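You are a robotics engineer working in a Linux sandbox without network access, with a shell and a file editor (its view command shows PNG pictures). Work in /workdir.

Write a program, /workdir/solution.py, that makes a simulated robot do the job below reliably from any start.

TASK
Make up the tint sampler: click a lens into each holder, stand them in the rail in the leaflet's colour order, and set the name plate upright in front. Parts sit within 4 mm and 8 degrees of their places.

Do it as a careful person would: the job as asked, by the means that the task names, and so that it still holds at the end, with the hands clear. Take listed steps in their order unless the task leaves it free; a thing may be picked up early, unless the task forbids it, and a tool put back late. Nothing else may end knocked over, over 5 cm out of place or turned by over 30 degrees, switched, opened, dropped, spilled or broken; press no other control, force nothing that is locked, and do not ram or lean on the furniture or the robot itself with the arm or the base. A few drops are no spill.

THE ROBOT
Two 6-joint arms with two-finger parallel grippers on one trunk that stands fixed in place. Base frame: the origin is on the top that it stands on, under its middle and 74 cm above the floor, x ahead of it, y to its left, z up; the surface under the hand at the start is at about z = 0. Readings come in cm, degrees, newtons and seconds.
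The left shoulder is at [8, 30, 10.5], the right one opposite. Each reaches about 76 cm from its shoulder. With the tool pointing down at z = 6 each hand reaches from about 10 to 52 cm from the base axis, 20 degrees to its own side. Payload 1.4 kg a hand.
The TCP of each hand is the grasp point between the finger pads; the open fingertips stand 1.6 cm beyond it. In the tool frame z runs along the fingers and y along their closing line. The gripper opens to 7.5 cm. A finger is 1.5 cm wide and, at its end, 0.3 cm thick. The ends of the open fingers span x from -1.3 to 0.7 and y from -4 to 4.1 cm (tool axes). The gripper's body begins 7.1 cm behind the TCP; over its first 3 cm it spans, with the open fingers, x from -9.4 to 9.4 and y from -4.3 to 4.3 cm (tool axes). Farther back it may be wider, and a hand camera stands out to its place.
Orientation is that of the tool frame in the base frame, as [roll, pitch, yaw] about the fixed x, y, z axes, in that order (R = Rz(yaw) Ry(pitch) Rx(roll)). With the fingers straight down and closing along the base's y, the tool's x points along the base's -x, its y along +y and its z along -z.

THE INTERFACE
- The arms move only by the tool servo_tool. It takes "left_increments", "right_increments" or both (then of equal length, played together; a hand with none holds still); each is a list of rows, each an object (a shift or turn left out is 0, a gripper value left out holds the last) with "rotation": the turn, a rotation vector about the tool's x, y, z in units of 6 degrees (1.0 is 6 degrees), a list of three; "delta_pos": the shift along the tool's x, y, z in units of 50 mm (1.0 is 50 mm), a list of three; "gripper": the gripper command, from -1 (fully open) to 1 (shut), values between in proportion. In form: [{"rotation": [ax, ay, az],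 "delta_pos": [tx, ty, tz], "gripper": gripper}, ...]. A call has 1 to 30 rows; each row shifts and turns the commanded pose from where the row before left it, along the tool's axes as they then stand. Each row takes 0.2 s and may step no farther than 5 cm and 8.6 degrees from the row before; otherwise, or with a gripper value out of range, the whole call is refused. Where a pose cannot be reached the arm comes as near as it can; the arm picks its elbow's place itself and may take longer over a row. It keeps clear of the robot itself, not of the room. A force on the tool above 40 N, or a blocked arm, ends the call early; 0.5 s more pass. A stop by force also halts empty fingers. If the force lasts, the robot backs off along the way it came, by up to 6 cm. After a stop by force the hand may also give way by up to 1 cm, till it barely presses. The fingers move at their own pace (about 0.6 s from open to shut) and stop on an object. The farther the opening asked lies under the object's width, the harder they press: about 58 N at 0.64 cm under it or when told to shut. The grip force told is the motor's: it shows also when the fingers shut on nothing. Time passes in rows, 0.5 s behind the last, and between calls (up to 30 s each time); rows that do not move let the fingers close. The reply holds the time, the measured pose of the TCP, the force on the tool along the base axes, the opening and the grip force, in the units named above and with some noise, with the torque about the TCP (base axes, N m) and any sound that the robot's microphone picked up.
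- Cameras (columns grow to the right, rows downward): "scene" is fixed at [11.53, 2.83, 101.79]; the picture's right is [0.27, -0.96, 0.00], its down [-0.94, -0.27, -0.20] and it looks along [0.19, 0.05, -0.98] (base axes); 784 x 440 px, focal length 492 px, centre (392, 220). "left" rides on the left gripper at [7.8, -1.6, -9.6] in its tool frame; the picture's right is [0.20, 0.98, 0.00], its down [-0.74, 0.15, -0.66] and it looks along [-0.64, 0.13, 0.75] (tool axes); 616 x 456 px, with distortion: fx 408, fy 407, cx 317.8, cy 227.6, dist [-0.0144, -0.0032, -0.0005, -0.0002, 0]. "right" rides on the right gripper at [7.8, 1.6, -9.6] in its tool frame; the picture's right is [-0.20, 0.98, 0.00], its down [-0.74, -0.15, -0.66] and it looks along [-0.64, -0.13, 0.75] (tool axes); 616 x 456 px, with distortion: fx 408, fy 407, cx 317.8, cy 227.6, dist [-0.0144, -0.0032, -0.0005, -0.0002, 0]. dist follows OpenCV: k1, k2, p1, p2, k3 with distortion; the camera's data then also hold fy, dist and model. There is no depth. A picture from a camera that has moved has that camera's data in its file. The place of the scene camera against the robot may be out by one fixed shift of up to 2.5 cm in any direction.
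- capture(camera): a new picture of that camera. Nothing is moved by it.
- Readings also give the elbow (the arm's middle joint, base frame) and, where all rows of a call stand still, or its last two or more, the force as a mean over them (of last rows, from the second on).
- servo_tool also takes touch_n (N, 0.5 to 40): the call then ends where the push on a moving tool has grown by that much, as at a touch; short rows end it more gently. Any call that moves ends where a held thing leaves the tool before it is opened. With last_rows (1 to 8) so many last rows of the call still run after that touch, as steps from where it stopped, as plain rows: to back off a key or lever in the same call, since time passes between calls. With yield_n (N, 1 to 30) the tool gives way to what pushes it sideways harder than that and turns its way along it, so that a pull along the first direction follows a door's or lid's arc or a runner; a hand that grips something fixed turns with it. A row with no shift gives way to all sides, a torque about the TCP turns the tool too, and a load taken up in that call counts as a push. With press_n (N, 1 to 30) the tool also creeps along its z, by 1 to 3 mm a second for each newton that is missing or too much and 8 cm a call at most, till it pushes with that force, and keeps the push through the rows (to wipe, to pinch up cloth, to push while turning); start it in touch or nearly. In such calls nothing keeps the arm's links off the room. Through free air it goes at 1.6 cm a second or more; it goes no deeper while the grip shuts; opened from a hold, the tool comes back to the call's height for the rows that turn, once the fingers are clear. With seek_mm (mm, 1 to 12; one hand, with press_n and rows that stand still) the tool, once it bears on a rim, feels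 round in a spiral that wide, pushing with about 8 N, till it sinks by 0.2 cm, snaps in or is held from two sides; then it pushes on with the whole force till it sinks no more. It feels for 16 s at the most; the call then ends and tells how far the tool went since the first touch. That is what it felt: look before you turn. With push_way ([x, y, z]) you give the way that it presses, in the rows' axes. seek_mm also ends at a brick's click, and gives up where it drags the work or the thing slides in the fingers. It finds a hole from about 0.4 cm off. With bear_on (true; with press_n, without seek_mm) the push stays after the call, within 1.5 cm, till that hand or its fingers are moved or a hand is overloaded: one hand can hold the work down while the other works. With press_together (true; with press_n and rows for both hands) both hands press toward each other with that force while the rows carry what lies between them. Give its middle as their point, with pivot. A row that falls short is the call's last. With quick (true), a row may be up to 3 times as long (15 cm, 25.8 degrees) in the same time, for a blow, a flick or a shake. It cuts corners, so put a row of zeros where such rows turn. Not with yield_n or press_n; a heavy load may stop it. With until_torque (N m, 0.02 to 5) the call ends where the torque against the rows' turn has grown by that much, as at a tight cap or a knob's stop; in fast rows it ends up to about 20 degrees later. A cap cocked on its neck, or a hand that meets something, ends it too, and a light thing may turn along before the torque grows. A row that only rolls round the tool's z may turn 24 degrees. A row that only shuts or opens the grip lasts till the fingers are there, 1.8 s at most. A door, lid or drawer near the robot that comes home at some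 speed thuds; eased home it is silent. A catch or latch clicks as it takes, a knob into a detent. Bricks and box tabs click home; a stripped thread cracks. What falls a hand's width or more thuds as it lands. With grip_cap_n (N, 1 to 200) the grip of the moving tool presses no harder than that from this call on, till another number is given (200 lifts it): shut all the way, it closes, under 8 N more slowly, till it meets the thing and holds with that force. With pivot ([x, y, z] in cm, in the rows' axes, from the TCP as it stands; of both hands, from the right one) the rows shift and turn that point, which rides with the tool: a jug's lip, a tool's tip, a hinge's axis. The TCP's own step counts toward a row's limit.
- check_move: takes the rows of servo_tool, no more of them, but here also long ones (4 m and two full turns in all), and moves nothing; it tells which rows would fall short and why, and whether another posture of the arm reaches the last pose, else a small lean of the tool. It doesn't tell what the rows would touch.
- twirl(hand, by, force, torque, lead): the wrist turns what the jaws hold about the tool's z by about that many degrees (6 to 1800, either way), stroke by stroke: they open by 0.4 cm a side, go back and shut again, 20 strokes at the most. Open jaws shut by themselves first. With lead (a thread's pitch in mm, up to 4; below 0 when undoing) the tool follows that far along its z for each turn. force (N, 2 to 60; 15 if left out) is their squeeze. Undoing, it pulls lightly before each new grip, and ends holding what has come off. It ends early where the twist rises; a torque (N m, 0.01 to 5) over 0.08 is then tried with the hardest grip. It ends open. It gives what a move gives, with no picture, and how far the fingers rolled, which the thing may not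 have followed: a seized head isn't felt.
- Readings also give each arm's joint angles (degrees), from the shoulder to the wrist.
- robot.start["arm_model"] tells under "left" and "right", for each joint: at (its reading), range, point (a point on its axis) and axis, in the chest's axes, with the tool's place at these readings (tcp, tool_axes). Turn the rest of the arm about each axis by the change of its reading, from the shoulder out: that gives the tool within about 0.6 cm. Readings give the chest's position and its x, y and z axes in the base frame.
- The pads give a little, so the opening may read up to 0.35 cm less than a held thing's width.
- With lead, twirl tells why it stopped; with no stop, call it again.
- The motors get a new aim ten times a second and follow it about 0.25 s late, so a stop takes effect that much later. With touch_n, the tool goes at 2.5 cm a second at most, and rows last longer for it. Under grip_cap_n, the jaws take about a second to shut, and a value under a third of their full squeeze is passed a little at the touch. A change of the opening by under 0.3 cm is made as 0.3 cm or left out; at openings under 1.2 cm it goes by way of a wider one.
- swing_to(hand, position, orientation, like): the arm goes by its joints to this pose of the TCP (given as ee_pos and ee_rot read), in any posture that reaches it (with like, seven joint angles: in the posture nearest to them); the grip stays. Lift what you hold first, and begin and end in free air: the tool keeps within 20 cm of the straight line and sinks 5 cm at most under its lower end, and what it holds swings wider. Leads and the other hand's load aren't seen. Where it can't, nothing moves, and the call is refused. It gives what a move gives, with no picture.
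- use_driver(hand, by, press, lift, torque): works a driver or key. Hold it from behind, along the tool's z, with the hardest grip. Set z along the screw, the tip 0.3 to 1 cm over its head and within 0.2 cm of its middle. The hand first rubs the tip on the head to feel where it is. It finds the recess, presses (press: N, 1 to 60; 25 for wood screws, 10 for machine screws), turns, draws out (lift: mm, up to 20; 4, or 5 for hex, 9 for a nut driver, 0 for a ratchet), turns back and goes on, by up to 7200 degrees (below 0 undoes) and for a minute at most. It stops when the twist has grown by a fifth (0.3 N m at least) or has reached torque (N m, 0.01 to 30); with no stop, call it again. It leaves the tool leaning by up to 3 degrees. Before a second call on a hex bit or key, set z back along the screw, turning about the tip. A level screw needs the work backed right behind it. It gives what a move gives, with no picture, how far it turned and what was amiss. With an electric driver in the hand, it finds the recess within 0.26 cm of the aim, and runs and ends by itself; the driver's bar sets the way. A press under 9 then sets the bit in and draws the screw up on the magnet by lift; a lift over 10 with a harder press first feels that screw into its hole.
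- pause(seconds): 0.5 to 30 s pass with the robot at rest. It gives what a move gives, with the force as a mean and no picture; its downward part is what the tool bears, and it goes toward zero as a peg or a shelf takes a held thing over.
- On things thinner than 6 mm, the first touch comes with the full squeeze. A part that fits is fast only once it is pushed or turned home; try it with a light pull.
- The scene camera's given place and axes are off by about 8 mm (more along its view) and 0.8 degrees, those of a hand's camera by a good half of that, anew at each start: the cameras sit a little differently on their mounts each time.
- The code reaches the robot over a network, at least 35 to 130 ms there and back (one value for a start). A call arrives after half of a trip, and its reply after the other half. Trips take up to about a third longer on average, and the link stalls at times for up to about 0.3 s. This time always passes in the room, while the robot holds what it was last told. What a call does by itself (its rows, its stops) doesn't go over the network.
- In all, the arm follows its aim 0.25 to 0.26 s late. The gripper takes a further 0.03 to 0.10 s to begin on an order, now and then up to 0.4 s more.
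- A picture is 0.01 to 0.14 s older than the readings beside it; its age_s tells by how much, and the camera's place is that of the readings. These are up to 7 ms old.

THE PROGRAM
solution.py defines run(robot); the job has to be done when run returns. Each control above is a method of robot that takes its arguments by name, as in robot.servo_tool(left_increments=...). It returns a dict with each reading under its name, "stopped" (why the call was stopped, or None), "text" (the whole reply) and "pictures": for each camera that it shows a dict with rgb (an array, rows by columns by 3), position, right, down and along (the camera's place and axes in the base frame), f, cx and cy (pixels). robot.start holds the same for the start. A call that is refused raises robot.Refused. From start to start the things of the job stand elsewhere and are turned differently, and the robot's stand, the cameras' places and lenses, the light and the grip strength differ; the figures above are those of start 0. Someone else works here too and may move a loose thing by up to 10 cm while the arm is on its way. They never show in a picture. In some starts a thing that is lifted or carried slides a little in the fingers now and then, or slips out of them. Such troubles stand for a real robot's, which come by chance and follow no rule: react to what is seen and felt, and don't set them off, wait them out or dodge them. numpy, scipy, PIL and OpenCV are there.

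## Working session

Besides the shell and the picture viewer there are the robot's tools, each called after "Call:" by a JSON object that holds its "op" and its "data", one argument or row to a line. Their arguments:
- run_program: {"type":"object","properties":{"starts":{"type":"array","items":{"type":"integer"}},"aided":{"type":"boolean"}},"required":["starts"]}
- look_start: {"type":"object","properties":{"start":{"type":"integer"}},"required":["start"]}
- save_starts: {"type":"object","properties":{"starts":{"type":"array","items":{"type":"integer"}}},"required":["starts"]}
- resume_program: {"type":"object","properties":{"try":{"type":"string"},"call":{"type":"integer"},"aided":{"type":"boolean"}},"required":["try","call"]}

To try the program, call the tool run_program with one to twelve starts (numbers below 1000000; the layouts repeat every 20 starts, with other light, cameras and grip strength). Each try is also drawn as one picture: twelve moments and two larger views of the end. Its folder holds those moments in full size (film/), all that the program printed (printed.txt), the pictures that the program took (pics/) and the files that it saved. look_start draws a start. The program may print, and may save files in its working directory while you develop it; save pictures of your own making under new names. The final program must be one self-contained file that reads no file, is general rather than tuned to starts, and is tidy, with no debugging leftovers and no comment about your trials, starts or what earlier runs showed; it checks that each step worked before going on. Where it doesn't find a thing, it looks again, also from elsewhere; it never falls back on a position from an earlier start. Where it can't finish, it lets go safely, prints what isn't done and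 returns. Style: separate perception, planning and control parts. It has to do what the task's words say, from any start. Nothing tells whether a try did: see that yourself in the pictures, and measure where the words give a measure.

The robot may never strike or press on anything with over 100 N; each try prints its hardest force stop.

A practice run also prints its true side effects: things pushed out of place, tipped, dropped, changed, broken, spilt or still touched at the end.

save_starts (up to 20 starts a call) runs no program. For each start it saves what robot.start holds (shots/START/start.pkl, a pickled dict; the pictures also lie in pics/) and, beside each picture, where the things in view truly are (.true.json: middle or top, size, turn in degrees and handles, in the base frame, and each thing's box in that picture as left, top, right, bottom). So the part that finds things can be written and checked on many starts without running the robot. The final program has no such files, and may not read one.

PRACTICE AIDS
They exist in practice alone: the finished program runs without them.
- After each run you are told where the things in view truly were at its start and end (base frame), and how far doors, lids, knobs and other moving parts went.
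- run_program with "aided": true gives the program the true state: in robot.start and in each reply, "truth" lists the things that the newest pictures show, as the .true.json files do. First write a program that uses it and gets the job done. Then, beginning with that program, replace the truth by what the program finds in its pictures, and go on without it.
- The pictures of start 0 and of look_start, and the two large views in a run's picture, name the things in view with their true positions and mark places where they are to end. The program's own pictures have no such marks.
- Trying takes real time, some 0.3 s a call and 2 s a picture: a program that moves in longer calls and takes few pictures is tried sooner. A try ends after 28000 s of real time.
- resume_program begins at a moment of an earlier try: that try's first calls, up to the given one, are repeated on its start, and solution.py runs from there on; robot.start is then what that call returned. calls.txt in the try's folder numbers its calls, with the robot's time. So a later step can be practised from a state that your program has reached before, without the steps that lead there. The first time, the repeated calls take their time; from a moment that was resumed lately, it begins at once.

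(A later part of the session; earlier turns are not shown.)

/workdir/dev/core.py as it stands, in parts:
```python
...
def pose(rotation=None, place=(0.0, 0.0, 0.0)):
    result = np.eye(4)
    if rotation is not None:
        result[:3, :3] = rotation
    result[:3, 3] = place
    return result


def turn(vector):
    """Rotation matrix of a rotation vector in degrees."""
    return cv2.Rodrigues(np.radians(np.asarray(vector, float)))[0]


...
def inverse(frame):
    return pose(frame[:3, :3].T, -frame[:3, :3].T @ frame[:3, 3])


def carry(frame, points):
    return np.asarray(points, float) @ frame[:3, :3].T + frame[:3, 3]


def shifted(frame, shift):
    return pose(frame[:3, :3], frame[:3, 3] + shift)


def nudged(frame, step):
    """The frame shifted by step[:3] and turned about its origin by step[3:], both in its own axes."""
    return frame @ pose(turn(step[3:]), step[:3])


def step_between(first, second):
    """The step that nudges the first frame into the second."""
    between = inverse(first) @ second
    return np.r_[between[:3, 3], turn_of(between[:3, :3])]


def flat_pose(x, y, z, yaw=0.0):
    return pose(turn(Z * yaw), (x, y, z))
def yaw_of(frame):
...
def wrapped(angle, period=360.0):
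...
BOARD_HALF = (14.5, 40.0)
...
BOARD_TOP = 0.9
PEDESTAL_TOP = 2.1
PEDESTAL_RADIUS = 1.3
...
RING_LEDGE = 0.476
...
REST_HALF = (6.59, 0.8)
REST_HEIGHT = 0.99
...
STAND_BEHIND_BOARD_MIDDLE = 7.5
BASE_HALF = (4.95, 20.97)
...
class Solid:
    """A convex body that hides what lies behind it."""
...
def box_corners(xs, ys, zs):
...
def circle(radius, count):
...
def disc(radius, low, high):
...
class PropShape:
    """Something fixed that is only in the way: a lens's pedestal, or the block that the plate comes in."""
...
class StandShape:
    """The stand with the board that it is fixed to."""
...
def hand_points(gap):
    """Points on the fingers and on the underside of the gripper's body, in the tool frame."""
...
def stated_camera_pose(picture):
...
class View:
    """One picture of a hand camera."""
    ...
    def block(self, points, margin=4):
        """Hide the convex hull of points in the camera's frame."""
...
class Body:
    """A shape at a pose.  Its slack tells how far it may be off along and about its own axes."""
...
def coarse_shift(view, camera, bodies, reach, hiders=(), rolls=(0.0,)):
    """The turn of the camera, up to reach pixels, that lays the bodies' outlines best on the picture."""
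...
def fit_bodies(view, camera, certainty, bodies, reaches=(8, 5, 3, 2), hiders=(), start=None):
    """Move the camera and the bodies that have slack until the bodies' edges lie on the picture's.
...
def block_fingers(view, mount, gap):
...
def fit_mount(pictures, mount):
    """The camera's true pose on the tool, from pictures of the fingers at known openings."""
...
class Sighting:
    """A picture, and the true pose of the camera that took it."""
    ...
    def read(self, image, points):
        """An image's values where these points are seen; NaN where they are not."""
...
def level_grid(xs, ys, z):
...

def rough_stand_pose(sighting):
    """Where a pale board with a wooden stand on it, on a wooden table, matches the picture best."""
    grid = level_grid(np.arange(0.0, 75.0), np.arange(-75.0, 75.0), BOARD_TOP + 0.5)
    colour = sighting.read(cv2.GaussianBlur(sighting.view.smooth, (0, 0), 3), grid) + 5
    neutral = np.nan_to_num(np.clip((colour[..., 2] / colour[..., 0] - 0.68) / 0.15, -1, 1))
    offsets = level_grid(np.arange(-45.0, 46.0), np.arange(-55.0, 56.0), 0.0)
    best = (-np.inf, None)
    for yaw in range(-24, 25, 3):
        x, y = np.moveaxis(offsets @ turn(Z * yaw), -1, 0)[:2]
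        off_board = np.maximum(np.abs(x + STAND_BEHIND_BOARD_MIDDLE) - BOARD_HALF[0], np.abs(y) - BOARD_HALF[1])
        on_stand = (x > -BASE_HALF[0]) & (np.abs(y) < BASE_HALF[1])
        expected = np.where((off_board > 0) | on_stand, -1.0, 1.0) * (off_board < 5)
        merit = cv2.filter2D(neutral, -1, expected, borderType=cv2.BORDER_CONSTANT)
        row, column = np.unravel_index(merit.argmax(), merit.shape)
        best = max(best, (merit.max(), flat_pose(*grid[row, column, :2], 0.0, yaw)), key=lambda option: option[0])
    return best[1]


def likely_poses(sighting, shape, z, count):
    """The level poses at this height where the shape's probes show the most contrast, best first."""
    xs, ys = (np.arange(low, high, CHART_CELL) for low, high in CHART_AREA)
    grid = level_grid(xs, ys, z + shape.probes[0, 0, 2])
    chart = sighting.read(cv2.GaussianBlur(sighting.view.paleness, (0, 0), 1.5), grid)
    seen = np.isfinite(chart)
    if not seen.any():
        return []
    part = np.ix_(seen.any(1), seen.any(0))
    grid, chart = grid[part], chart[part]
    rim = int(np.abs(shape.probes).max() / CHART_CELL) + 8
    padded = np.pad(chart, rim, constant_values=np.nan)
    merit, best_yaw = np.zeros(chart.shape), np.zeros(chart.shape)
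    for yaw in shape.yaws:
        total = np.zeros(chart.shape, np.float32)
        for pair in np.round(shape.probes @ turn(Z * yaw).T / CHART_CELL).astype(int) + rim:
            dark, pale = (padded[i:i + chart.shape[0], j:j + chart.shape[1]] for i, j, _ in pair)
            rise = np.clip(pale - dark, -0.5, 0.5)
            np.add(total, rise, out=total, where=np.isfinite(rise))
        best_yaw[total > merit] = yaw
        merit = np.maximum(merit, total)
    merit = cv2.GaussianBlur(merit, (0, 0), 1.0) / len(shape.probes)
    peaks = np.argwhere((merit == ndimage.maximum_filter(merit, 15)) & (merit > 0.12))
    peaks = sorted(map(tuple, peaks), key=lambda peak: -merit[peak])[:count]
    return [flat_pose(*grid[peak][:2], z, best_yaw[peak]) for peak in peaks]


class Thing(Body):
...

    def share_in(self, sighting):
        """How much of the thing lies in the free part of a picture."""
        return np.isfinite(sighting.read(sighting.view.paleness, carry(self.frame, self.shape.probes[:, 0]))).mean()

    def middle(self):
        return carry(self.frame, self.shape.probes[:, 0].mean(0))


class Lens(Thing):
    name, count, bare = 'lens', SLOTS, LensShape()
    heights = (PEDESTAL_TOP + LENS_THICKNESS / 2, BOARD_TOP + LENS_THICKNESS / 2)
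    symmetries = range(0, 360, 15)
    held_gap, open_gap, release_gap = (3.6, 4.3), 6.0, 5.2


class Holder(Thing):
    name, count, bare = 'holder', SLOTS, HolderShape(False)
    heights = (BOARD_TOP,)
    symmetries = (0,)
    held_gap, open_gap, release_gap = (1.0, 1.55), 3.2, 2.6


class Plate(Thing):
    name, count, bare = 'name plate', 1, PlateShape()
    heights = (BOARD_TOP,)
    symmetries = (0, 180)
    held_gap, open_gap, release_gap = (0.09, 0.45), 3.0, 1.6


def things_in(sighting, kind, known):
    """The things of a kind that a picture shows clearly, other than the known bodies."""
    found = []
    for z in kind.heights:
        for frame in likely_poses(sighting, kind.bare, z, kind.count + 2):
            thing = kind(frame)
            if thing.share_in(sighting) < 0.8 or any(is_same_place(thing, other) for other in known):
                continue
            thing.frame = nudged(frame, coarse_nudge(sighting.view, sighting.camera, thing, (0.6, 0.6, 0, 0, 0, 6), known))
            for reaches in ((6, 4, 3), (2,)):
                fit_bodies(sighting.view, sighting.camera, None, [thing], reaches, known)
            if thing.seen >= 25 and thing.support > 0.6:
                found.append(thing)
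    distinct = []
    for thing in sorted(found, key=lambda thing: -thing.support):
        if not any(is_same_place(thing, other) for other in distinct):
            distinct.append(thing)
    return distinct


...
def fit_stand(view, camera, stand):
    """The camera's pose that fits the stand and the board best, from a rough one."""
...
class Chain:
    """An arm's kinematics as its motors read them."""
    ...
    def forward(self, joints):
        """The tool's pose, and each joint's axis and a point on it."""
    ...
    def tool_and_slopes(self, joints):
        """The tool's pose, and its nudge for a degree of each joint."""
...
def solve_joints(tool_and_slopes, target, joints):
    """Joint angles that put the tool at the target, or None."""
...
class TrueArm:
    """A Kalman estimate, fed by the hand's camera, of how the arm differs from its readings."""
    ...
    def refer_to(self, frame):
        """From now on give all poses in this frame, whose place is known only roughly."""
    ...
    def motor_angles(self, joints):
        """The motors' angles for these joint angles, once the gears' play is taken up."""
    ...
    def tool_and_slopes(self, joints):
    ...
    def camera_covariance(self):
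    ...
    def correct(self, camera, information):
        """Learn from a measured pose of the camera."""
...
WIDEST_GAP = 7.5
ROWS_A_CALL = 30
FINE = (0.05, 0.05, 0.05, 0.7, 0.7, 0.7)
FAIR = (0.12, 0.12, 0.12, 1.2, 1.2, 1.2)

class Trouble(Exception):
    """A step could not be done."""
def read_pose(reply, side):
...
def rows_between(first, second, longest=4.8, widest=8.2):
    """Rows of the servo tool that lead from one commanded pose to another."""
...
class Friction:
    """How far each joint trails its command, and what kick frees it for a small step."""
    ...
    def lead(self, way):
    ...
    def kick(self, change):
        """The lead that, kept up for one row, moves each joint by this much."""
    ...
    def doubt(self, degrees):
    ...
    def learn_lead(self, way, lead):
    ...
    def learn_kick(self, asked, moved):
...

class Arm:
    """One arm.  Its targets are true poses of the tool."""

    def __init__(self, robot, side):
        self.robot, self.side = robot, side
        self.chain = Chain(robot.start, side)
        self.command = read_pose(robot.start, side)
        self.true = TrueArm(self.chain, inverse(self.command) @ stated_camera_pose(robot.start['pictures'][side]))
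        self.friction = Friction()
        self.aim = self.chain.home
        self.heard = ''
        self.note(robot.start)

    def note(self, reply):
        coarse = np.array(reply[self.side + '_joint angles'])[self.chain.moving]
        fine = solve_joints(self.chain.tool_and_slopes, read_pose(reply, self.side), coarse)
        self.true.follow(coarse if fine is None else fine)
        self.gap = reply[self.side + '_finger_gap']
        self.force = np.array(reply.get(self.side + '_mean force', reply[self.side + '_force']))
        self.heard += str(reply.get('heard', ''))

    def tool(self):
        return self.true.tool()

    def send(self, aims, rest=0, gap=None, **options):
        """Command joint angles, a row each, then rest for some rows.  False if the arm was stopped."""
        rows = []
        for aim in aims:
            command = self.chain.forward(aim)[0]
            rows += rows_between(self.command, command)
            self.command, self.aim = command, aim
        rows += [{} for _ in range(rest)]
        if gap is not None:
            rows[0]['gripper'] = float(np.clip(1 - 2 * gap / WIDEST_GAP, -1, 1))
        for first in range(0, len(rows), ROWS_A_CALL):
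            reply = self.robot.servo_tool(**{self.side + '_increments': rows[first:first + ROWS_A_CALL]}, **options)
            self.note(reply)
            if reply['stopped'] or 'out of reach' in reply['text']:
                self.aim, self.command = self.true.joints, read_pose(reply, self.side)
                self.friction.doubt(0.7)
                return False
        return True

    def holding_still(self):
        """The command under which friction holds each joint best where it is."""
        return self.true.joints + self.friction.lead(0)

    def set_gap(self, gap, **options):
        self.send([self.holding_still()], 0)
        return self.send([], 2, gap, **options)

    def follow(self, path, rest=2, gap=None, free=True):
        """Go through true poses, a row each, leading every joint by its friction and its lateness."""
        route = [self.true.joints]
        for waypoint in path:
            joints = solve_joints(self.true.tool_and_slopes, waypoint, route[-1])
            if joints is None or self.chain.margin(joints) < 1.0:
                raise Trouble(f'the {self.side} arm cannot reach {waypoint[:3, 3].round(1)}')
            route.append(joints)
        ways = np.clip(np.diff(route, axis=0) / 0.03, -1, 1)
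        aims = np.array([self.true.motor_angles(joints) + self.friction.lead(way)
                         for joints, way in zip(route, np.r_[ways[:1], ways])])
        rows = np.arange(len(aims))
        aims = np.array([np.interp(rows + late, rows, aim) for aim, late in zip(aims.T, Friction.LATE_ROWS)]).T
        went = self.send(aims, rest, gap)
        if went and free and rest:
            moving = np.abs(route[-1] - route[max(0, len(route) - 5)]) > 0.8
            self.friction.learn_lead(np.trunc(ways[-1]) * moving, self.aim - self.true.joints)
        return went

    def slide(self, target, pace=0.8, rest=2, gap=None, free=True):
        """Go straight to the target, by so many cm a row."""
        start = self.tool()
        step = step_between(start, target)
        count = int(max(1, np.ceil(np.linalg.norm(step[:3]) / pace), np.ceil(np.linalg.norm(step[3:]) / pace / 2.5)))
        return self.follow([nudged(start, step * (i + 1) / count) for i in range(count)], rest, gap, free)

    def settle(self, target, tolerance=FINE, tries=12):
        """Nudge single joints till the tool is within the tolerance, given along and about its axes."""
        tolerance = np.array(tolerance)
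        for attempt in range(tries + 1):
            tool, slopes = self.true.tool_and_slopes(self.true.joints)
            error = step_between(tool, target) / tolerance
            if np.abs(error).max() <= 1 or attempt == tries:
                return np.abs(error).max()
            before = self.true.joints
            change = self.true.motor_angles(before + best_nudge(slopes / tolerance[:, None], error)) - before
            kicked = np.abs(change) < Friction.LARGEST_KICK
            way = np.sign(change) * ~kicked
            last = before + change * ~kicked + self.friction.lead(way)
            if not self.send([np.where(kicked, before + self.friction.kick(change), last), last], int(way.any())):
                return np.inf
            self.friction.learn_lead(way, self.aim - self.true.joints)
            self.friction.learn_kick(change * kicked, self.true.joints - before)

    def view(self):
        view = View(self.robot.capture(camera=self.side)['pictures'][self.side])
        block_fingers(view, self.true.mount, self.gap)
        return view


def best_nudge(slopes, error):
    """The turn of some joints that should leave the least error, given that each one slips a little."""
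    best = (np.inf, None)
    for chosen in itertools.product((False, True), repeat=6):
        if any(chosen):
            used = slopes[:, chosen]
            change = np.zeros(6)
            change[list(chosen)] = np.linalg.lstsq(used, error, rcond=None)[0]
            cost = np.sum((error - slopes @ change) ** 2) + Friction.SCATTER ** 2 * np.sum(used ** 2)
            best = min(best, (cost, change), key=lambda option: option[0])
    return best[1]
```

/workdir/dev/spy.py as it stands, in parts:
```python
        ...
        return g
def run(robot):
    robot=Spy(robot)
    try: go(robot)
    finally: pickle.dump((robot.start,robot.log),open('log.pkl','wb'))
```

```bash
cd /workdir/dev && python3 - <<'E'
s=open('p4_find.py').read()
a=s.index('def rough_stand_pose'); b=s.index('def likely_poses')
s=s[:a]+'''def rough_stand_pose(sightings):
    """Where a pale board with a wooden stand on it, on a wooden table, matches the pictures best."""
    grid = level_grid(np.arange(0.0, 75.0), np.arange(-75.0, 75.0), BOARD_TOP + 0.5)
    neutral = np.zeros(grid.shape[:2])
    for sighting in sightings:
        colour = sighting.read(cv2.GaussianBlur(sighting.view.smooth, (0, 0), 3), grid) + 5
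        near = np.linalg.norm(grid - sighting.camera[:3, 3], axis=-1) < 45
        neutral += near * np.nan_to_num(np.clip((colour[..., 2] / colour[..., 0] - 0.68) / 0.15, -1, 1))
    offsets = level_grid(np.arange(-45.0, 46.0), np.arange(-55.0, 56.0), 0.0)
    best = (-np.inf, None)
    for yaw in range(-24, 25, 3):
        x, y = np.moveaxis(offsets @ turn(Z * yaw), -1, 0)[:2]
        on_board = (np.abs(x + STAND_BEHIND_BOARD_MIDDLE) < BOARD_HALF[0]) & (np.abs(y) < BOARD_HALF[1])
        at_stand = (x > -BASE_HALF[0]) & (np.abs(y) < BASE_HALF[1])
        may_be_leaflet = x > BOARD_HALF[0] - STAND_BEHIND_BOARD_MIDDLE + 3
        weight = 1.0 * (on_board & ~at_stand) + 0.5 * may_be_leaflet
        merit = cv2.filter2D(neutral, -1, weight, borderType=cv2.BORDER_CONSTANT)
        row, column = np.unravel_index(merit.argmax(), merit.shape)
        best = max(best, (merit.max(), flat_pose(*grid[row, column, :2], 0.0, yaw)), key=lambda option: option[0])
    return best[1]


'''+s[b:]
s=s.replace('''    def share_in(self, sighting):
        """How much of the thing lies in the free part of a picture."""
        return np.isfinite(sighting.read(sighting.view.paleness, carry(self.frame, self.shape.probes[:, 0]))).mean()
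''','''    def share_in(self, sighting):
        """How much of the thing lies in the free part of a picture."""
        return np.isfinite(sighting.read(sighting.view.paleness, carry(self.frame, self.shape.probes[:, 0]))).mean()

    def stands_out(self, sighting):
        dark, pale = sighting.read(sighting.view.paleness, carry(self.frame, self.shape.probes)).T
        return np.sum(pale - dark > 0.08) > 0.75 * np.isfinite(pale - dark).sum()
''')
s=s.replace("if thing.seen >= 25 and thing.support > 0.6:","if thing.seen >= 25 and thing.support > kind.sure_support and thing.stands_out(sighting):")
s=s.replace("    held_gap, open_gap, release_gap = (3.6","    sure_support = 0.85\n    held_gap, open_gap, release_gap = (3.6").replace("    held_gap, open_gap, release_gap = (1.0","    sure_support = 0.82\n    held_gap, open_gap, release_gap = (1.0").replace("    held_gap, open_gap, release_gap = (0.09","    sure_support = 0.7\n    held_gap, open_gap, release_gap = (0.09")
s+='''

def tint_of(sighting, thing):
    """How much red, green and blue a lens, loose or in a holder, takes out of the board's white."""
    radii = (1.5, 1.65, 1.8) if isinstance(thing, Lens) else (0.4, 0.8, 1.2)
    height = 0.0 if isinstance(thing, Lens) else RING_LEDGE
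    inside, around = (sighting.read(sighting.view.smooth, carry(thing.frame, points)) for points in (
        np.concatenate([circle(radius, 16)[0] + Z * height for radius in radii]), circle(4.0, 48)[0]))
    around = around[np.isfinite(around[:, 0])]
    palest = around[around.min(1) >= np.percentile(around.min(1), 60)]
    return np.log(np.median(palest, axis=0) + 5) - np.log(np.nanmedian(inside, axis=0) + 5)


# ======================================================================================
# Perception: what is known about the bench
# ======================================================================================

class Bench:
    """The stand, the loose things and their props, kept up to date by every look."""

    def __init__(self):
        self.stand = Body(StandShape(), np.eye(4))
        self.things = []
        self.props = []
        self.held = None

    def all(self, kind):
        return [thing for thing in self.things if isinstance(thing, kind)]

    def resting(self):
        return [thing for thing in self.things if thing is not self.held and not thing.lost]

    def bodies(self):
        return [self.stand] + self.resting() + self.props

    def lacks(self, kind):
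        inside_holders = sum(holder.shape.filled for holder in self.all(Holder)) if kind is Lens else 0
        return sum(not thing.lost for thing in self.all(kind)) + inside_holders < kind.count

    def first_look(self, arm):
        """Tie an arm's estimate to the stand.  False if the picture does not show the stand clearly."""
        support, seen, camera, information = fit_stand(arm.view(), arm.true.camera(), self.stand)
        spread = np.sqrt(np.diag(np.linalg.inv(information + 1e-4 * np.eye(6))))
        print('first look', support, seen, spread)
        if support < 0.78 or seen < 120 or spread[:3].max() > 0.25:
            return False
        arm.true.correct(camera, information)
        return True

    def look(self, arm):
        """Take a picture, learn from it where the arm and the things are, and note what has gone."""
        view = arm.view()
        if arm.load is not None:
            self.watch_load(arm, view)
        bodies = [self.stand] + self.resting()
        frames = [body.frame for body in bodies]
        expected, covariance = arm.true.camera(), arm.true.camera_covariance()
        start, reaches = None, (8, 5, 3, 2)
        if covariance[3, 3] + covariance[4, 4] > 1:
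            start = nudged(expected, coarse_shift(view, expected, bodies, 60, self.props, (-4, -2, 0, 2, 4)))
            reaches = (14, 12, 9, 6, 4, 3, 2)
        camera, information = fit_bodies(view, expected, np.linalg.inv(9 * covariance), bodies, reaches, self.props, start)
        support = sum(body.seen * body.support for body in bodies) / max(1, sum(body.seen for body in bodies))
        print('look', arm.side, round(support, 2), sum(body.seen for body in bodies), step_between(arm.tool(), camera @ inverse(arm.true.mount)))
        for body, frame in zip(bodies, frames):
            body.frame = frame
        if support < 0.5:
            for body in bodies:
                body.seen = 0
            return None
        arm.true.correct(camera, information)
        sighting = Sighting(view, arm.true.camera())
        fit_bodies(view, sighting.camera, None, bodies, (6, 3, 2), self.props)
        for thing, frame in zip(bodies[1:], frames[1:]):
            if thing.support < 0.6 or thing.seen < 15:
                thing.frame = frame
            thing.lost = thing.support < 0.35 and thing.seen >= 25 and thing.share_in(sighting) > 0.6
        for kind in (Holder, Lens, Plate):
            if self.lacks(kind):
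                for thing in things_in(sighting, kind, self.bodies()):
                    self.admit(thing, sighting)
        return sighting

    def watch_load(self, arm, view):
        """Measure how the held thing sits in the fingers, then hide it from the rest of the look."""
        load, mount = arm.load, arm.true.mount
        trial = Body(load.shape, load.frame, (0.3, 0, 0.3, 0, 5.0, 0))
        fit_bodies(view, mount, None, [trial], (8, 5, 3, 2))
        print('  load', step_between(load.frame, trial.frame), round(trial.support, 2), trial.seen)
        for solid in load.shape.solids:
            view.block(carry(inverse(mount) @ load.frame, solid.corners))

    def admit(self, thing, sighting):
        """Take in a thing that has come into view: a lost one, or one not seen before."""
        kind = type(thing)
        print('found', kind.name, thing.frame[:3, 3], round(yaw_of(thing.frame)), round(thing.support, 2))
        if kind is Lens:
            thing.tint = tint_of(sighting, thing)
        lost = [other for other in self.all(kind) if other.lost]
        if lost:
            found = min(lost, key=lambda other: np.linalg.norm(other.middle() - thing.middle()))
            found.frame, found.lost, found.placed = thing.frame, False, False
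        elif self.lacks(kind):
            self.things.append(thing)
            foot = thing.frame @ pose(place=Z * (BOARD_TOP - thing.frame[2, 3]))
            if kind is Lens and thing.frame[2, 3] > PEDESTAL_TOP:
                self.props.append(Body(PropShape(disc(PEDESTAL_RADIUS, 0.0, PEDESTAL_TOP - BOARD_TOP)), foot))
            if kind is Plate:
                corners = box_corners(*np.outer(REST_HALF, (-1, 1)), (0.0, REST_HEIGHT))
                self.props.append(Body(PropShape(Solid(corners)), foot))
'''
open('p4_find.py','w').write(s)

s=open('p7_control.py').read()
a=s.index('class Arm:'); b=s.index('def best_nudge')
s=s[:a]+'''class Arm:
    """One arm.  Its targets are true poses of the tool."""

    def __init__(self, robot, side):
        self.robot, self.side = robot, side
        self.chain = Chain(robot.start, side)
        self.command = read_pose(robot.start, side)
        self.true = TrueArm(self.chain, inverse(self.command) @ stated_camera_pose(robot.start['pictures'][side]))
        self.friction = Friction()
        self.aim = self.chain.home
        self.load = None
        self.heard = ''
        self.note(robot.start)

    def note(self, reply):
        coarse = np.array(reply[self.side + '_joint angles'])[self.chain.moving]
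        fine = solve_joints(self.chain.tool_and_slopes, read_pose(reply, self.side), coarse)
        self.true.follow(coarse if fine is None else fine)
        self.gap = reply[self.side + '_finger_gap']
        self.force = np.array(reply.get(self.side + '_mean force', reply[self.side + '_force']))
        self.heard += str(reply.get('heard', ''))

    def tool(self):
        return self.true.tool()

    def send(self, aims, rest=0, gap=None):
        """Command joint angles, a row each, then rest for some rows."""
        rows = []
        for aim in aims:
            command = self.chain.forward(aim)[0]
            rows += rows_between(self.command, command)
            self.command, self.aim = command, aim
        rows += [{} for _ in range(rest)]
        if gap is not None:
            rows[0]['gripper'] = float(np.clip(1 - 2 * gap / WIDEST_GAP, -1, 1))
        for first in range(0, len(rows), ROWS_A_CALL):
            reply = self.robot.servo_tool(**{self.side + '_increments': rows[first:first + ROWS_A_CALL]})
            self.note(reply)
            if reply['stopped'] or 'out of reach' in reply['text']:
                self.aim, self.command = self.true.joints, read_pose(reply, self.side)
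                self.friction.doubt(0.7)
                raise Trouble(f"the {self.side} arm stopped: {reply['stopped'] or 'it fell short'}")

    def relax(self):
        """Give the command under which friction holds each joint best where it is."""
        self.send([self.true.joints + self.friction.lead(0)])

    def set_gap(self, gap):
        self.relax()
        self.send([], 3, gap)

    def follow(self, route, rest=2, gap=None, free=True):
        """Go through joint angles, a row each, leading every joint by its friction and its lateness."""
        route = [self.true.joints] + list(route)
        ways = np.clip(np.diff(route, axis=0) / 0.03, -1, 1)
        aims = np.array([self.true.motor_angles(joints) + self.friction.lead(way)
                         for joints, way in zip(route, np.r_[ways[:1], ways])])
        rows = np.arange(len(aims))
        aims = np.array([np.interp(rows + late, rows, aim) for aim, late in zip(aims.T, Friction.LATE_ROWS)]).T
        self.send(aims, rest, gap)
        if free and rest:
            moving = np.abs(route[-1] - route[max(0, len(route) - 5)]) > 0.8
            self.friction.learn_lead(np.trunc(ways[-1]) * moving, self.aim - self.true.joints)

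    def joints_for(self, tool, guess):
        joints = solve_joints(self.true.tool_and_slopes, tool, guess)
        if joints is None or self.chain.margin(joints) < 1.0:
            raise Trouble(f'the {self.side} arm cannot reach {tool[:3, 3].round(1)}')
        return joints

    def slide(self, target, pace=0.5, gap=None, free=True):
        """Go straight to the target, by so many cm a row."""
        start, route = self.tool(), [self.true.joints]
        step = step_between(start, target)
        count = int(max(1, np.ceil(np.linalg.norm(step[:3]) / pace), np.ceil(np.linalg.norm(step[3:]) / pace / 2.5)))
        for i in range(count):
            route.append(self.joints_for(nudged(start, step * (i + 1) / count), route[-1]))
        self.follow(route[1:], 2, gap, free)

    def settle(self, target, tolerance=FINE, tries=12):
        """Nudge single joints till the tool is within the tolerance, given along and about its axes."""
        tolerance = np.array(tolerance)
        for attempt in range(tries + 1):
            tool, slopes = self.true.tool_and_slopes(self.true.joints)
            error = step_between(tool, target) / tolerance
            if np.abs(error).max() <= 1 or attempt == tries:
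                return np.abs(error).max()
            before = self.true.joints
            change = self.true.motor_angles(before + best_nudge(slopes / tolerance[:, None], error)) - before
            kicked = np.abs(change) < Friction.LARGEST_KICK
            way = np.sign(change) * ~kicked
            last = before + change * ~kicked + self.friction.lead(way)
            self.send([np.where(kicked, before + self.friction.kick(change), last), last], int(way.any()))
            self.friction.learn_lead(way, self.aim - self.true.joints)
            self.friction.learn_kick(change * kicked, self.true.joints - before)

    def press(self, target, point, force):
        """Aim at the target, and beyond it by what makes this point of the tool push with the force."""
        joints = self.joints_for(target, self.true.joints)
        tool, axes, points = self.chain.forward(joints)
        own_force = tool[:3, :3] @ target[:3, :3].T @ force
        torques = (axes * np.cross(carry(tool, point) - points, own_force)).sum(1) / 100
        yields = torques / JOINT_STIFFNESS
        aim = joints + yields + self.friction.lead(np.clip(yields / 0.5, -1, 1))
        self.send([(self.aim + aim) / 2, aim], 2)

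    def picture(self):
        return self.robot.capture(camera=self.side)['pictures'][self.side]

    def view(self):
        view = View(self.picture())
        block_fingers(view, self.true.mount, self.gap)
        return view

    def find_own_camera(self):
        pictures = []
        for gap in (WIDEST_GAP, 0.0, 4.0):
            self.set_gap(gap)
            pictures.append((self.picture(), self.gap))
        self.true.mount = fit_mount(pictures, self.true.mount)


'''+s[b:]
s=s.replace("FAIR = (0.12","JOINT_STIFFNESS = np.array([1.4, 1.4, 1.4, 0.175, 0.175, 0.175])  # N m a degree\nFAIR = (0.12")
open('p7_control.py','w').write(s)
E
git mv 2>/dev/null; mv p5_model.py p35_model.py; ls p*; cat > p6_plan.py <<'E'


# ======================================================================================
# Planning
# ======================================================================================

DOWN = np.diag([-1.0, 1.0, -1.0])
LANE_X = -7.4
SHOULDER_HEIGHT = 10.5


def tool_pose(place, yaw=0.0, pitch=0.0):
    """Fingers down, then leaning forward by the pitch, then turned by the yaw."""
    return pose(turn(Z * yaw) @ turn(-Y * pitch) @ DOWN, place)


def bearing(arm, place):
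    """The yaw of a place as seen from an arm's shoulder, and its distance."""
    offset = (place - arm.true.foot[:3, 3])[:2]
    return float(np.degrees(np.arctan2(offset[1], offset[0]))), float(np.linalg.norm(offset))


def strain_of(arm, joints):
    """How awkward a posture is: near a joint's end or near the arm's own shoulder.  Infinite if too much so."""
    chain = arm.chain
    tool = shifted(chain.forward(joints)[0], -chain.shoulder)
    camera = (tool @ arm.true.mount)[:3, 3]
    room = np.linalg.norm(camera - Z * min(camera[2], SHOULDER_HEIGHT))
    margin = min(chain.margin(joints), (joints[2] - chain.limits[2, 0]) / 3)
    if margin < 2.5 or room < 9.6 or np.linalg.norm(tool[:2, 3]) < 13.5:
        return np.inf
    return (max(0.0, 10 - margin) / 5) ** 2 + max(0.0, 11 - room) ** 2


def posture_for(arm, tool):
    """Joint angles that put the tool there, and their strain."""
    yaw, distance = bearing(arm, tool[:3, 3])
    if not 12 < distance < 68:
        return None, np.inf
    guess = arm.chain.home.copy()
    guess[0] += yaw - yaw_of(arm.true.foot)
    guess[5] += wrapped(yaw - yaw_of(tool[:, 1:]) + 90)
    joints = solve_joints(arm.true.tool_and_slopes, tool, guess)
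    return joints, np.inf if joints is None else strain_of(arm, joints)


def clearance(points, bodies):
    """How far these points keep from the bodies, the board and the leaflet's side of the table."""
    behind_board = BOARD_HALF[0] - STAND_BEHIND_BOARD_MIDDLE + 3.0
    least = min(points[:, 2].min() - BOARD_TOP, (behind_board + 0.3 * points[:, 2] - points[:, 0]).min())
    for body in bodies:
        own = carry(inverse(body.frame), points)
        least = min([least] + [solid.distance(own) for solid in body.shape.solids])
    return least


def load_points(load):
    if load is None:
        return np.zeros((0, 3))
    corners = np.concatenate([solid.corners for solid in load.shape.solids])
    return carry(load.frame, np.r_[corners, [corner + (other - corner) * share for corner, other in
                                             zip(corners[:4], corners[4:8]) for share in (0.25, 0.5, 0.75)]])


def leg_between(arm, first, second, pace):
    """Postures that take the tool straight from one posture's place to another's, or None."""
    start, end = (arm.true.tool_and_slopes(joints)[0] for joints in (first, second))
    count = int(max(1, np.ceil(np.linalg.norm((end - start)[:3, 3]) / pace), np.ceil(np.abs(second - first).max() / 6)))
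    postures = []
    for share in np.arange(1, count + 1) / count:
        guess = first + share * (second - first)
        tool = pose(arm.true.tool_and_slopes(guess)[0][:3, :3], (start + share * (end - start))[:3, 3])
        joints = solve_joints(arm.true.tool_and_slopes, tool, guess)
        if joints is None or arm.chain.margin(joints) < 1.0:
            return None
        postures.append(joints)
    return postures


def route_to(arm, target, bodies, gap, pace=1.6):
    """Postures that lead to the target clear of everything.  A load goes low, and round the stand if it can."""
    start = arm.tool()
    points = np.r_[hand_points(gap), load_points(arm.load)]
    ends = [clearance(carry(tool, points), bodies) for tool in (start, target)]

    def is_clear(joints):
        tool = arm.true.tool_and_slopes(joints)[0]
        needed = [room - 0.1 + 0.25 * np.linalg.norm((tool - end)[:3, 3]) for room, end in zip(ends, (start, target))]
        near_start = np.abs(joints - arm.true.joints).max() < 10
        return (near_start or strain_of(arm, joints) < np.inf) and \
            clearance(carry(tool, points), bodies) > min([1.2] + needed)

    def cost(keys):
        places = np.array([key[:3, 3] for key in keys])
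        along = np.concatenate([np.linspace(first, second, 8) for first, second in zip(places, places[1:])])
        over_stand = np.mean((along[:, 0] > -BASE_HALF[0] - 2) & (np.abs(along[:, 1]) < BASE_HALF[1] + 2))
        return np.linalg.norm(np.diff(places, axis=0), axis=1).sum() + 150 * over_stand * (arm.load is not None)

    options = []
    for height, lane in itertools.product((0.0, 7.0, 9.0, 12.0), (None, LANE_X, 2 * LANE_X)):
        first, last = (shifted(end, Z * max(0.0, height - end[2, 3])) for end in (start, target))
        vias = [] if lane is None else [shifted(end, X * min(0.0, lane - end[0, 3])) for end in (first, last)]
        options.append([start, first] + vias + [last, target])
    for keys in sorted(options, key=cost):
        route = [arm.true.joints]
        for before, key in zip(keys, keys[1:]):
            if np.abs(key - before).max() > 1e-6:
                joints = posture_for(arm, key)[0]
                leg = None if joints is None else leg_between(arm, route[-1], joints, pace)
                if leg is None or not all(map(is_clear, leg)):
                    break
                route += leg + leg[-1:]
        else:
            return route[1:-1] or route
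    raise Trouble(f'the {arm.side} arm has no clear way to {target[:3, 3].round(1)}')


def viewpoint(arm, place, bodies, swing=0.0, distance=12.0):
    """A pose from which the arm's camera has this place in the free part of its picture, or None."""
    yaw = bearing(arm, place)[0]
    for pitch, extra in itertools.product((0, 10, -10, 25, 40), (0, 30, -30, 60, -60)):
        tool = tool_pose(place, yaw + swing + extra, pitch) @ pose(place=(0.5, 0.0, -distance))
        points = carry(tool, np.r_[hand_points(0.0), load_points(arm.load)])
        if posture_for(arm, tool)[1] < 2 and clearance(points, bodies) > 2:
            return tool
    return None
E
cat > mk.sh <<'E'
#!/bin/bash
# builds core.py from the parts; with arguments also ../solution.py = core + those files
cd /workdir/dev; cat p1_geom.py p2_shapes.py p3_view.py p35_model.py p4_find.py $(ls p5_*.py 2>/dev/null) p6_plan.py p7_control.py $(ls p8_*.py 2>/dev/null) > core.py
if [ -n "$1" ]; then cat core.py "$@" > ../solution.py; fi
E
cat > e7.py <<'E'
np.set_printoptions(precision=2,suppress=True,linewidth=200)
def go(robot):
    bench=Bench(); arms=[Arm(robot,s) for s in ('right','left')]; out=[]
    def travel(a,T,gap=0.0): a.follow(route_to(a,T,bench.bodies(),gap),gap=gap)
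    for a in arms:
        sg=1 if a.side=='left' else -1
        a.find_own_camera(); S=[]
        for p,yaw in (((27,sg*27,13),0),((25,sg*14,13),-sg*15)):
            a.slide(tool_pose(p,yaw),2,gap=0); S.append(Sighting(a.view(),a.true.camera()))
        F=rough_stand_pose(S); print('rough',F[:3,3],yaw_of(F)); a.true.refer_to(F)
        for sw in (0,25,-25):
            travel(a,viewpoint(a,np.array([-8,sg*17.,1]),bench.bodies(),sw))
            if bench.first_look(a): break
        for p,sw in (((-14.5,9),-15),((-14.5,22),15),((-14.5,33),sg*30),((-1.5,31),0),((-1.5,31),-sg*35),((-14.5,0),0)):
            T=viewpoint(a,np.array([p[0],sg*p[1],1]),bench.bodies(),sw)
            if T is None: print('no viewpoint',p); continue
            travel(a,T); s=bench.look(a); out.append(('survey',a.side,len(robot.log)-1,a.true.camera(),a.true.mount,a.gap))
        for p,yaw,pitch in (((-10,sg*14,14),-sg*10,30),((-8,sg*6,14),-sg*10,45),((-8,sg*6,16),sg*15,60)):
            try: travel(a,tool_pose(p,yaw,pitch))
            except Trouble as t: print(t); continue
            s=bench.look(a); out.append(('leaflet',a.side,len(robot.log)-1,a.true.camera(),a.true.mount,a.gap))
        travel(a,a.true.foot@tool_pose((22,sg*7,13),sg*15))
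    print([(k.name,len(bench.all(k))) for k in (Lens,Holder,Plate)])
    for t in bench.things: print(t.name,t.middle(),round(yaw_of(t.frame)),t.tint,t.lost)
    pickle.dump((out,[(t.name,t.frame,t.tint) for t in bench.things]),open('out.pkl','wb'))
E
sed -i 's/^def run(robot):/import builtins\n_f=None\ndef print(*a):\n    global _f\n    _f=_f or open("log.txt","w"); builtins.print(*a,file=_f,flush=True)\ndef run(robot):/' spy.py; cat spy.py; ./mk.sh spy.py e7.py; python3 -c "import core"
```

```text
p1_geom.py
p2_shapes.py
p35_model.py
p3_view.py
p4_find.py
p7_control.py
import pickle
class Spy:
    def __init__(s,r): s.r=r; s.start=r.start; s.log=[]; s.Refused=r.Refused
    def __getattr__(s,n):
        f=getattr(s.r,n)
        def g(**k):
            o=f(**k); s.log.append((n,k,o)); return o
        return g
import builtins
_f=None
def print(*a):
    global _f
    _f=_f or open("log.txt","w"); builtins.print(*a,file=_f,flush=True)
def run(robot):
    robot=Spy(robot)
    try: go(robot)
    finally: pickle.dump((robot.start,robot.log),open('log.pkl','wb'))
```

Call:
{"op": "run_program", "data": {
  "starts": [105,100]
}}

```text
start 105: the program crashed; ended at 113 s after 69 calls; force stops 0; side effects: none; picture: runs/013_start105/film.png
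truly, at the start (base frame, cm): black lens holder middle [23.7, 12.1, 1.3], turned -87.0 degrees; black lens holder middle [23.7, 4.0, 1.3], turned -94.0 degrees; black lens holder middle [25.2, -4.3, 1.3], turned 91.0 degrees; black lens holder middle [23.9, -13.0, 1.3], turned 86.0 degrees; black lens holder middle [23.7, -21.3, 1.3], turned -93.0 degrees; black lens holder middle [23.7, -30.0, 1.3], turned -86.0 degrees; black lens holder middle [23.7, -38.1, 1.3], turned -92.0 degrees; cream name plate middle [23.5, -47.5, 2.6], turned 0.0 degrees; yellow lens middle [41.0, 21.5, 2.3], turned -90.0 degrees; orange lens middle [41.0, -40.0, 2.3], turned -90.0 degrees; pink lens middle [33.5, 14.0, 2.3], turned -90.0 degrees; purple lens middle [33.5, -47.5, 2.3], turned -90.0 degrees; blue lens middle [41.0, 14.0, 2.3], turned -90.0 degrees; green lens middle [33.5, -40.0, 2.3], turned -90.0 degrees; grey lens middle [33.5, 21.5, 2.3], turned -90.0 degrees; oak sample stand middle [38.5, -13.0, 3.5], turned -90.0 degrees
truly, at the end (base frame, cm): black lens holder middle [23.7, 12.1, 1.3], turned -87.0 degrees; black lens holder middle [23.7, 4.0, 1.3], turned -94.0 degrees; black lens holder middle [25.2, -4.3, 1.3], turned 91.0 degrees; black lens holder middle [23.9, -13.0, 1.3], turned 86.0 degrees; black lens holder middle [23.7, -21.3, 1.3], turned -93.0 degrees; black lens holder middle [23.7, -30.0, 1.3], turned -86.0 degrees; black lens holder middle [23.7, -38.1, 1.3], turned -92.0 degrees; cream name plate middle [23.5, -47.5, 2.6], turned 0.0 degrees; yellow lens middle [41.0, 21.5, 2.3], turned -90.0 degrees; pink lens middle [33.5, 14.0, 2.3], turned -90.0 degrees; purple lens middle [33.5, -47.5, 2.3], turned -90.0 degrees; blue lens middle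 [41.0, 14.0, 2.3], turned -90.0 degrees; green lens middle [33.5, -40.0, 2.3], turned -90.0 degrees; grey lens middle [33.5, 21.5, 2.3], turned -90.0 degrees; lens sample board middle [31.0, -13.0, 1.1], turned -90.0 degrees; oak sample stand middle [38.5, -13.0, 3.5], turned -90.0 degrees
Traceback (most recent call last):
  File "solution.py", line 1429, in run
    try: go(robot)
         ~~^^^^^^^
  File "solution.py", line 1452, in go
    travel(a,a.true.foot@tool_pose((22,sg*7,13),sg*15))
    ~~~~~~^^^^^^^^^^^^^^^^^^^^^^^^^^^^^^^^^^^^^^^^^^^^^
  File "solution.py", line 1434, in travel
    def travel(a,T,gap=0.0): a.follow(route_to(a,T,bench.bodies(),gap),gap=gap)
                                      ~~~~~~~~^^^^^^^^^^^^^^^^^^^^^^^^
  File "solution.py", line 1198, in route_to
    raise Trouble(f'the {arm.side} arm has no clear way to {target[:3, 3].round(1)}')
<run_path>.Trouble: the left arm has no clear way to [-9. 50. 13.]

start 100: the program ran to its end; ended at 118 s after 68 calls; force stops 0; side effects: none; picture: runs/013_start100/film.png
truly, at the start (base frame, cm): black lens holder middle [28.7, 32.1, 1.3], turned -87.0 degrees; black lens holder middle [28.7, 24.0, 1.3], turned -94.0 degrees; black lens holder middle [28.7, 15.3, 1.3], turned -88.0 degrees; black lens holder middle [28.7, 7.0, 1.3], turned -90.0 degrees; black lens holder middle [28.7, -1.3, 1.3], turned -93.0 degrees; black lens holder middle [28.7, -18.1, 1.3], turned -92.0 degrees; cream name plate middle [28.5, -27.5, 2.6], turned 0.0 degrees; yellow lens middle [46.0, 41.5, 2.3], turned -90.0 degrees; orange lens middle [46.0, -20.0, 2.3], turned -90.0 degrees; pink lens middle [38.5, 34.0, 2.3], turned -90.0 degrees; purple lens middle [38.5, -27.5, 2.3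], turned -90.0 degrees; blue lens middle [46.0, 34.0, 2.3], turned -90.0 degrees; green lens middle [38.5, -20.0, 2.3], turned -90.0 degrees; grey lens middle [38.5, 41.5, 2.3], turned -90.0 degrees; oak sample stand middle [43.5, 7.0, 3.5], turned -90.0 degrees; lens sample board middle [36.0, 7.0, 1.1], turned -90.0 degrees
truly, at the end (base frame, cm): black lens holder middle [28.7, 32.1, 1.3], turned -87.0 degrees; black lens holder middle [28.7, 24.0, 1.3], turned -94.0 degrees; black lens holder middle [28.7, 15.3, 1.3], turned -88.0 degrees; black lens holder middle [28.7, 7.0, 1.3], turned -90.0 degrees; black lens holder middle [28.7, -1.3, 1.3], turned -93.0 degrees; black lens holder middle [28.7, -18.1, 1.3], turned -92.0 degrees; cream name plate middle [28.5, -27.5, 2.6], turned 0.0 degrees; yellow lens middle [46.0, 41.5, 2.3], turned -90.0 degrees; orange lens middle [46.0, -20.0, 2.3], turned -90.0 degrees; purple lens middle [38.5, -27.5, 2.3], turned -90.0 degrees; blue lens middle [46.0, 34.0, 2.3], turned -90.0 degrees; green lens middle [38.5, -20.0, 2.3], turned -90.0 degrees; grey lens middle [38.5, 41.5, 2.3], turned -90.0 degrees; lens sample board middle [36.0, 7.0, 1.1], turned -90.0 degrees; oak sample stand middle [43.5, 7.0, 3.5], turned -90.0 degrees; tint sampler leaflet middle [63.6, 13.8, 13.3], turned -95.0 degrees
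```

```bash
cd /workdir/runs; cat 013_start105/log.txt 013_start100/log.txt; ls 013_start100/pics | grep png | tr '\n' ' '; cd ../dev; python3 mont.py m1.png 4 0.75 $(ls ../runs/013_start100/pics/*_right.png | tail -12)
```

```text
rough [ 39. -16.   0.] 0.0
first look 0.6793103448275862 290 [0.07 0.08 0.04 0.16 0.15 0.07]
first look 0.9568527918781726 394 [0.07 0.05 0.04 0.1  0.15 0.03]
look right 0.99 337 [-0.29  0.1   0.1   0.43  0.75  0.03]
found holder [-12.11 -25.18   0.9 ] -2 0.98
found holder [-12.09 -16.79   0.9 ] 4 0.98
found holder [-12.1  -8.4   0.9] -3 0.95
found lens [  2.51 -27.03   2.3 ] 4 1.0
found lens [ -5.02 -26.99   2.3 ] -6 1.0
look right 0.94 520 [ 0.24  0.02 -0.09 -0.16  0.18 -0.12]
found lens [ -4.96 -34.5    2.3 ] 4 1.0
found name plate [-14.94 -34.48   0.9 ] 0 0.96
look right 0.96 257 [ 0.01  0.23 -0.19 -0.39  0.66  0.1 ]
look right 0.97 216 [ 0.    0.   -0.08 -0.21  0.11  0.08]
look right 0.95 258 [ 0.07 -0.02  0.06 -0.23  0.02 -0.02]
look right 0.95 431 [ 0.07 -0.01 -0.02  0.08 -0.23 -0.1 ]
found holder [-12.1   16.82   0.9 ] -4 1.0
found holder [-17.3    0.21   0.9 ] 176 1.0
found holder [-16.01   8.61   0.9 ] -179 0.99
found lens [ 2.49 27.    2.3 ] -5 1.0
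found lens [-5.01 27.    2.3 ] -5 1.0
look right 0.95 470 [-0.04 -0.01  0.    0.11 -0.12 -0.08]
look right 0.93 216 [ 0.02  0.04  0.02  0.05 -0.41 -0.15]
look right 0.84 101 [ 0.04 -0.02  0.01 -0.09 -0.01 -0.2 ]
rough [ 37. -13.   0.] 0.0
first look 0.9831578947368421 475 [0.04 0.06 0.03 0.11 0.08 0.04]
look left 0.96 729 [ 0.11 -0.08  0.03 -0.18  0.03 -0.  ]
look left 0.96 809 [-0.03  0.07  0.02 -0.07  0.19 -0.03]
found lens [-5.02 34.51  2.3 ] 2 1.0
found lens [ 2.51 34.53  2.3 ] -6 1.0
look left 0.96 286 [-0.17 -0.    0.12  0.24 -0.19  0.05]
look left 0.97 378 [-0.1   0.04  0.08  0.14  0.08  0.16]
look left 0.91 857 [ 0.03  0.02 -0.04  0.13  0.1   0.03]
look left 0.96 859 [ 0.05  0.03 -0.02 -0.01  0.18 -0.15]
look left 0.94 500 [ 0.11  0.06 -0.   -0.01  0.33  0.18]
look left 0.93 230 [-0.02  0.04  0.01 -0.02 -0.18  0.01]
look left 0.87 103 [ 0.02  0.01  0.03 -0.16  0.36 -0.05]
rough [44.  7.  0.] 0.0
first look 0.8888888888888888 504 [0.05 0.04 0.03 0.09 0.11 0.03]
look right 0.92 306 [ 0.12 -0.21  0.01  0.32  0.42 -0.01]
found holder [-12.1   -0.01   0.9 ] 0 1.0
found holder [-12.11  -8.4    0.9 ] -3 1.0
found holder [-12.1    8.38   0.9 ] 2 0.99
look right 0.94 502 [-0.05  0.08  0.02 -0.07  0.18 -0.01]
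found holder [-12.09 -16.82   0.9 ] 4 1.0
found lens [  2.5  -27.01   2.3 ] -5 1.0
found lens [ -5.   -27.01   2.3 ] -6 1.0
look right 0.99 141 [ 0.13  0.05  0.05 -0.57 -0.15  0.15]
found lens [ -5.05 -34.5    2.3 ] -3 1.0
look right 0.95 239 [ 0.02 -0.13  0.01 -0.08  0.1   0.07]
look right 0.92 422 [ 0.06 -0.08 -0.01  0.01  0.2   0.  ]
look right 0.98 651 [ 0.   -0.08 -0.13 -0.22  0.08 -0.16]
found holder [-12.16  16.86   0.9 ] -4 1.0
found holder [-12.15  25.28   0.9 ] 3 0.99
look right 0.92 439 [-0.11  0.19  0.08  0.02 -0.31 -0.02]
look right 0.89 203 [ 0.01  0.01  0.01  0.11 -0.21 -0.08]
look right 0.84 92 [ 0.07 -0.1  -0.    0.18  0.33 -0.13]
rough [43.  7.  0.] -3.0000000000000004
first look 0.9242424242424242 330 [0.05 0.05 0.02 0.11 0.09 0.04]
look left 0.5 888 [ 0.3  -0.13  0.08  0.28  0.85 -0.02]
look left 0.49 466 [-0.11  0.07 -0.36 -0.04 -0.1  -0.05]
look left 0.64 44 [-0.6  -0.05  0.02  0.19  0.   -0.08]
found lens [-6.02 34.42  2.3 ] -6 1.0
found lens [-6.07 26.91  2.3 ] 5 1.0
found lens [ 1.47 34.42  2.3 ] -6 0.92
look left 0.58 222 [ 0.09 -0.33  0.   -0.41  0.18 -1.27]
look left 0.48 649 [ 0.23 -0.18 -0.05 -0.72 -0.61 -0.79]
look left 0.32 881 [ 0.34 -0.26 -0.03 -1.21 -0.43 -0.06]
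look left 0.86 436 [-0.04  0.01  0.15  0.56 -0.38  0.5 ]
found lens [ 2.52 27.09  2.3 ] 2 1.0
found lens [-5.02 27.03  2.3 ] -2 1.0
look left 0.95 244 [ 0.22 -0.12 -0.06  0.58 -0.17  0.34]
look left 0.89 92 [-0.06 -0.    0.11  0.26  0.07 -0.14]
[('lens', 7), ('holder', 6), ('name plate', 0)]
holder [-14.54  -0.     1.3 ] 0 None False
holder [-14.52  -8.29   1.3 ] -3 None False
holder [-14.54   8.34   1.3 ] 2 None False
holder [-14.48 -16.98   1.3 ] 4 None False
lens [  2.57 -27.01   2.3 ] -5 [0.15 0.76 1.54] False
lens [ -5.02 -27.01   2.3 ] -6 [1.38 0.59 1.11] False
lens [ -5.02 -34.48   2.3 ] -3 [0.63 0.9  0.32] False
holder [-14.56  17.03   1.3 ] -4 None False
holder [-14.55  25.16   1.3 ] 3 None False
lens [-5.82 34.53  2.3 ] -6 [1.24 1.2  1.14] False
lens [ 2.5  27.06  2.3 ] 2 [0.14 0.79 0.51] False
lens [ 1.61 34.59  2.3 ] -6 [0.09 0.22 1.14] False
lens [-5.02 27.03  2.3 ] -2 [0.   0.65 0.37] False
000_left.png 000_right.png 000_scene.png 003_right.png 006_right.png 010_right.png 012_right.png 015_right.png 017_right.png 020_right.png 022_right.png 025_right.png 027_right.png 030_right.png 033_right.png 035_right.png 038_right.png 040_right.png 045_left.png 048_left.png 052_left.png 054_left.png 057_left.png 059_left.png 062_left.png 064_left.png 067_left.png 069_left.png 072_left.png 075_left.png 077_left.png 080_left.png 082_left.png 
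```

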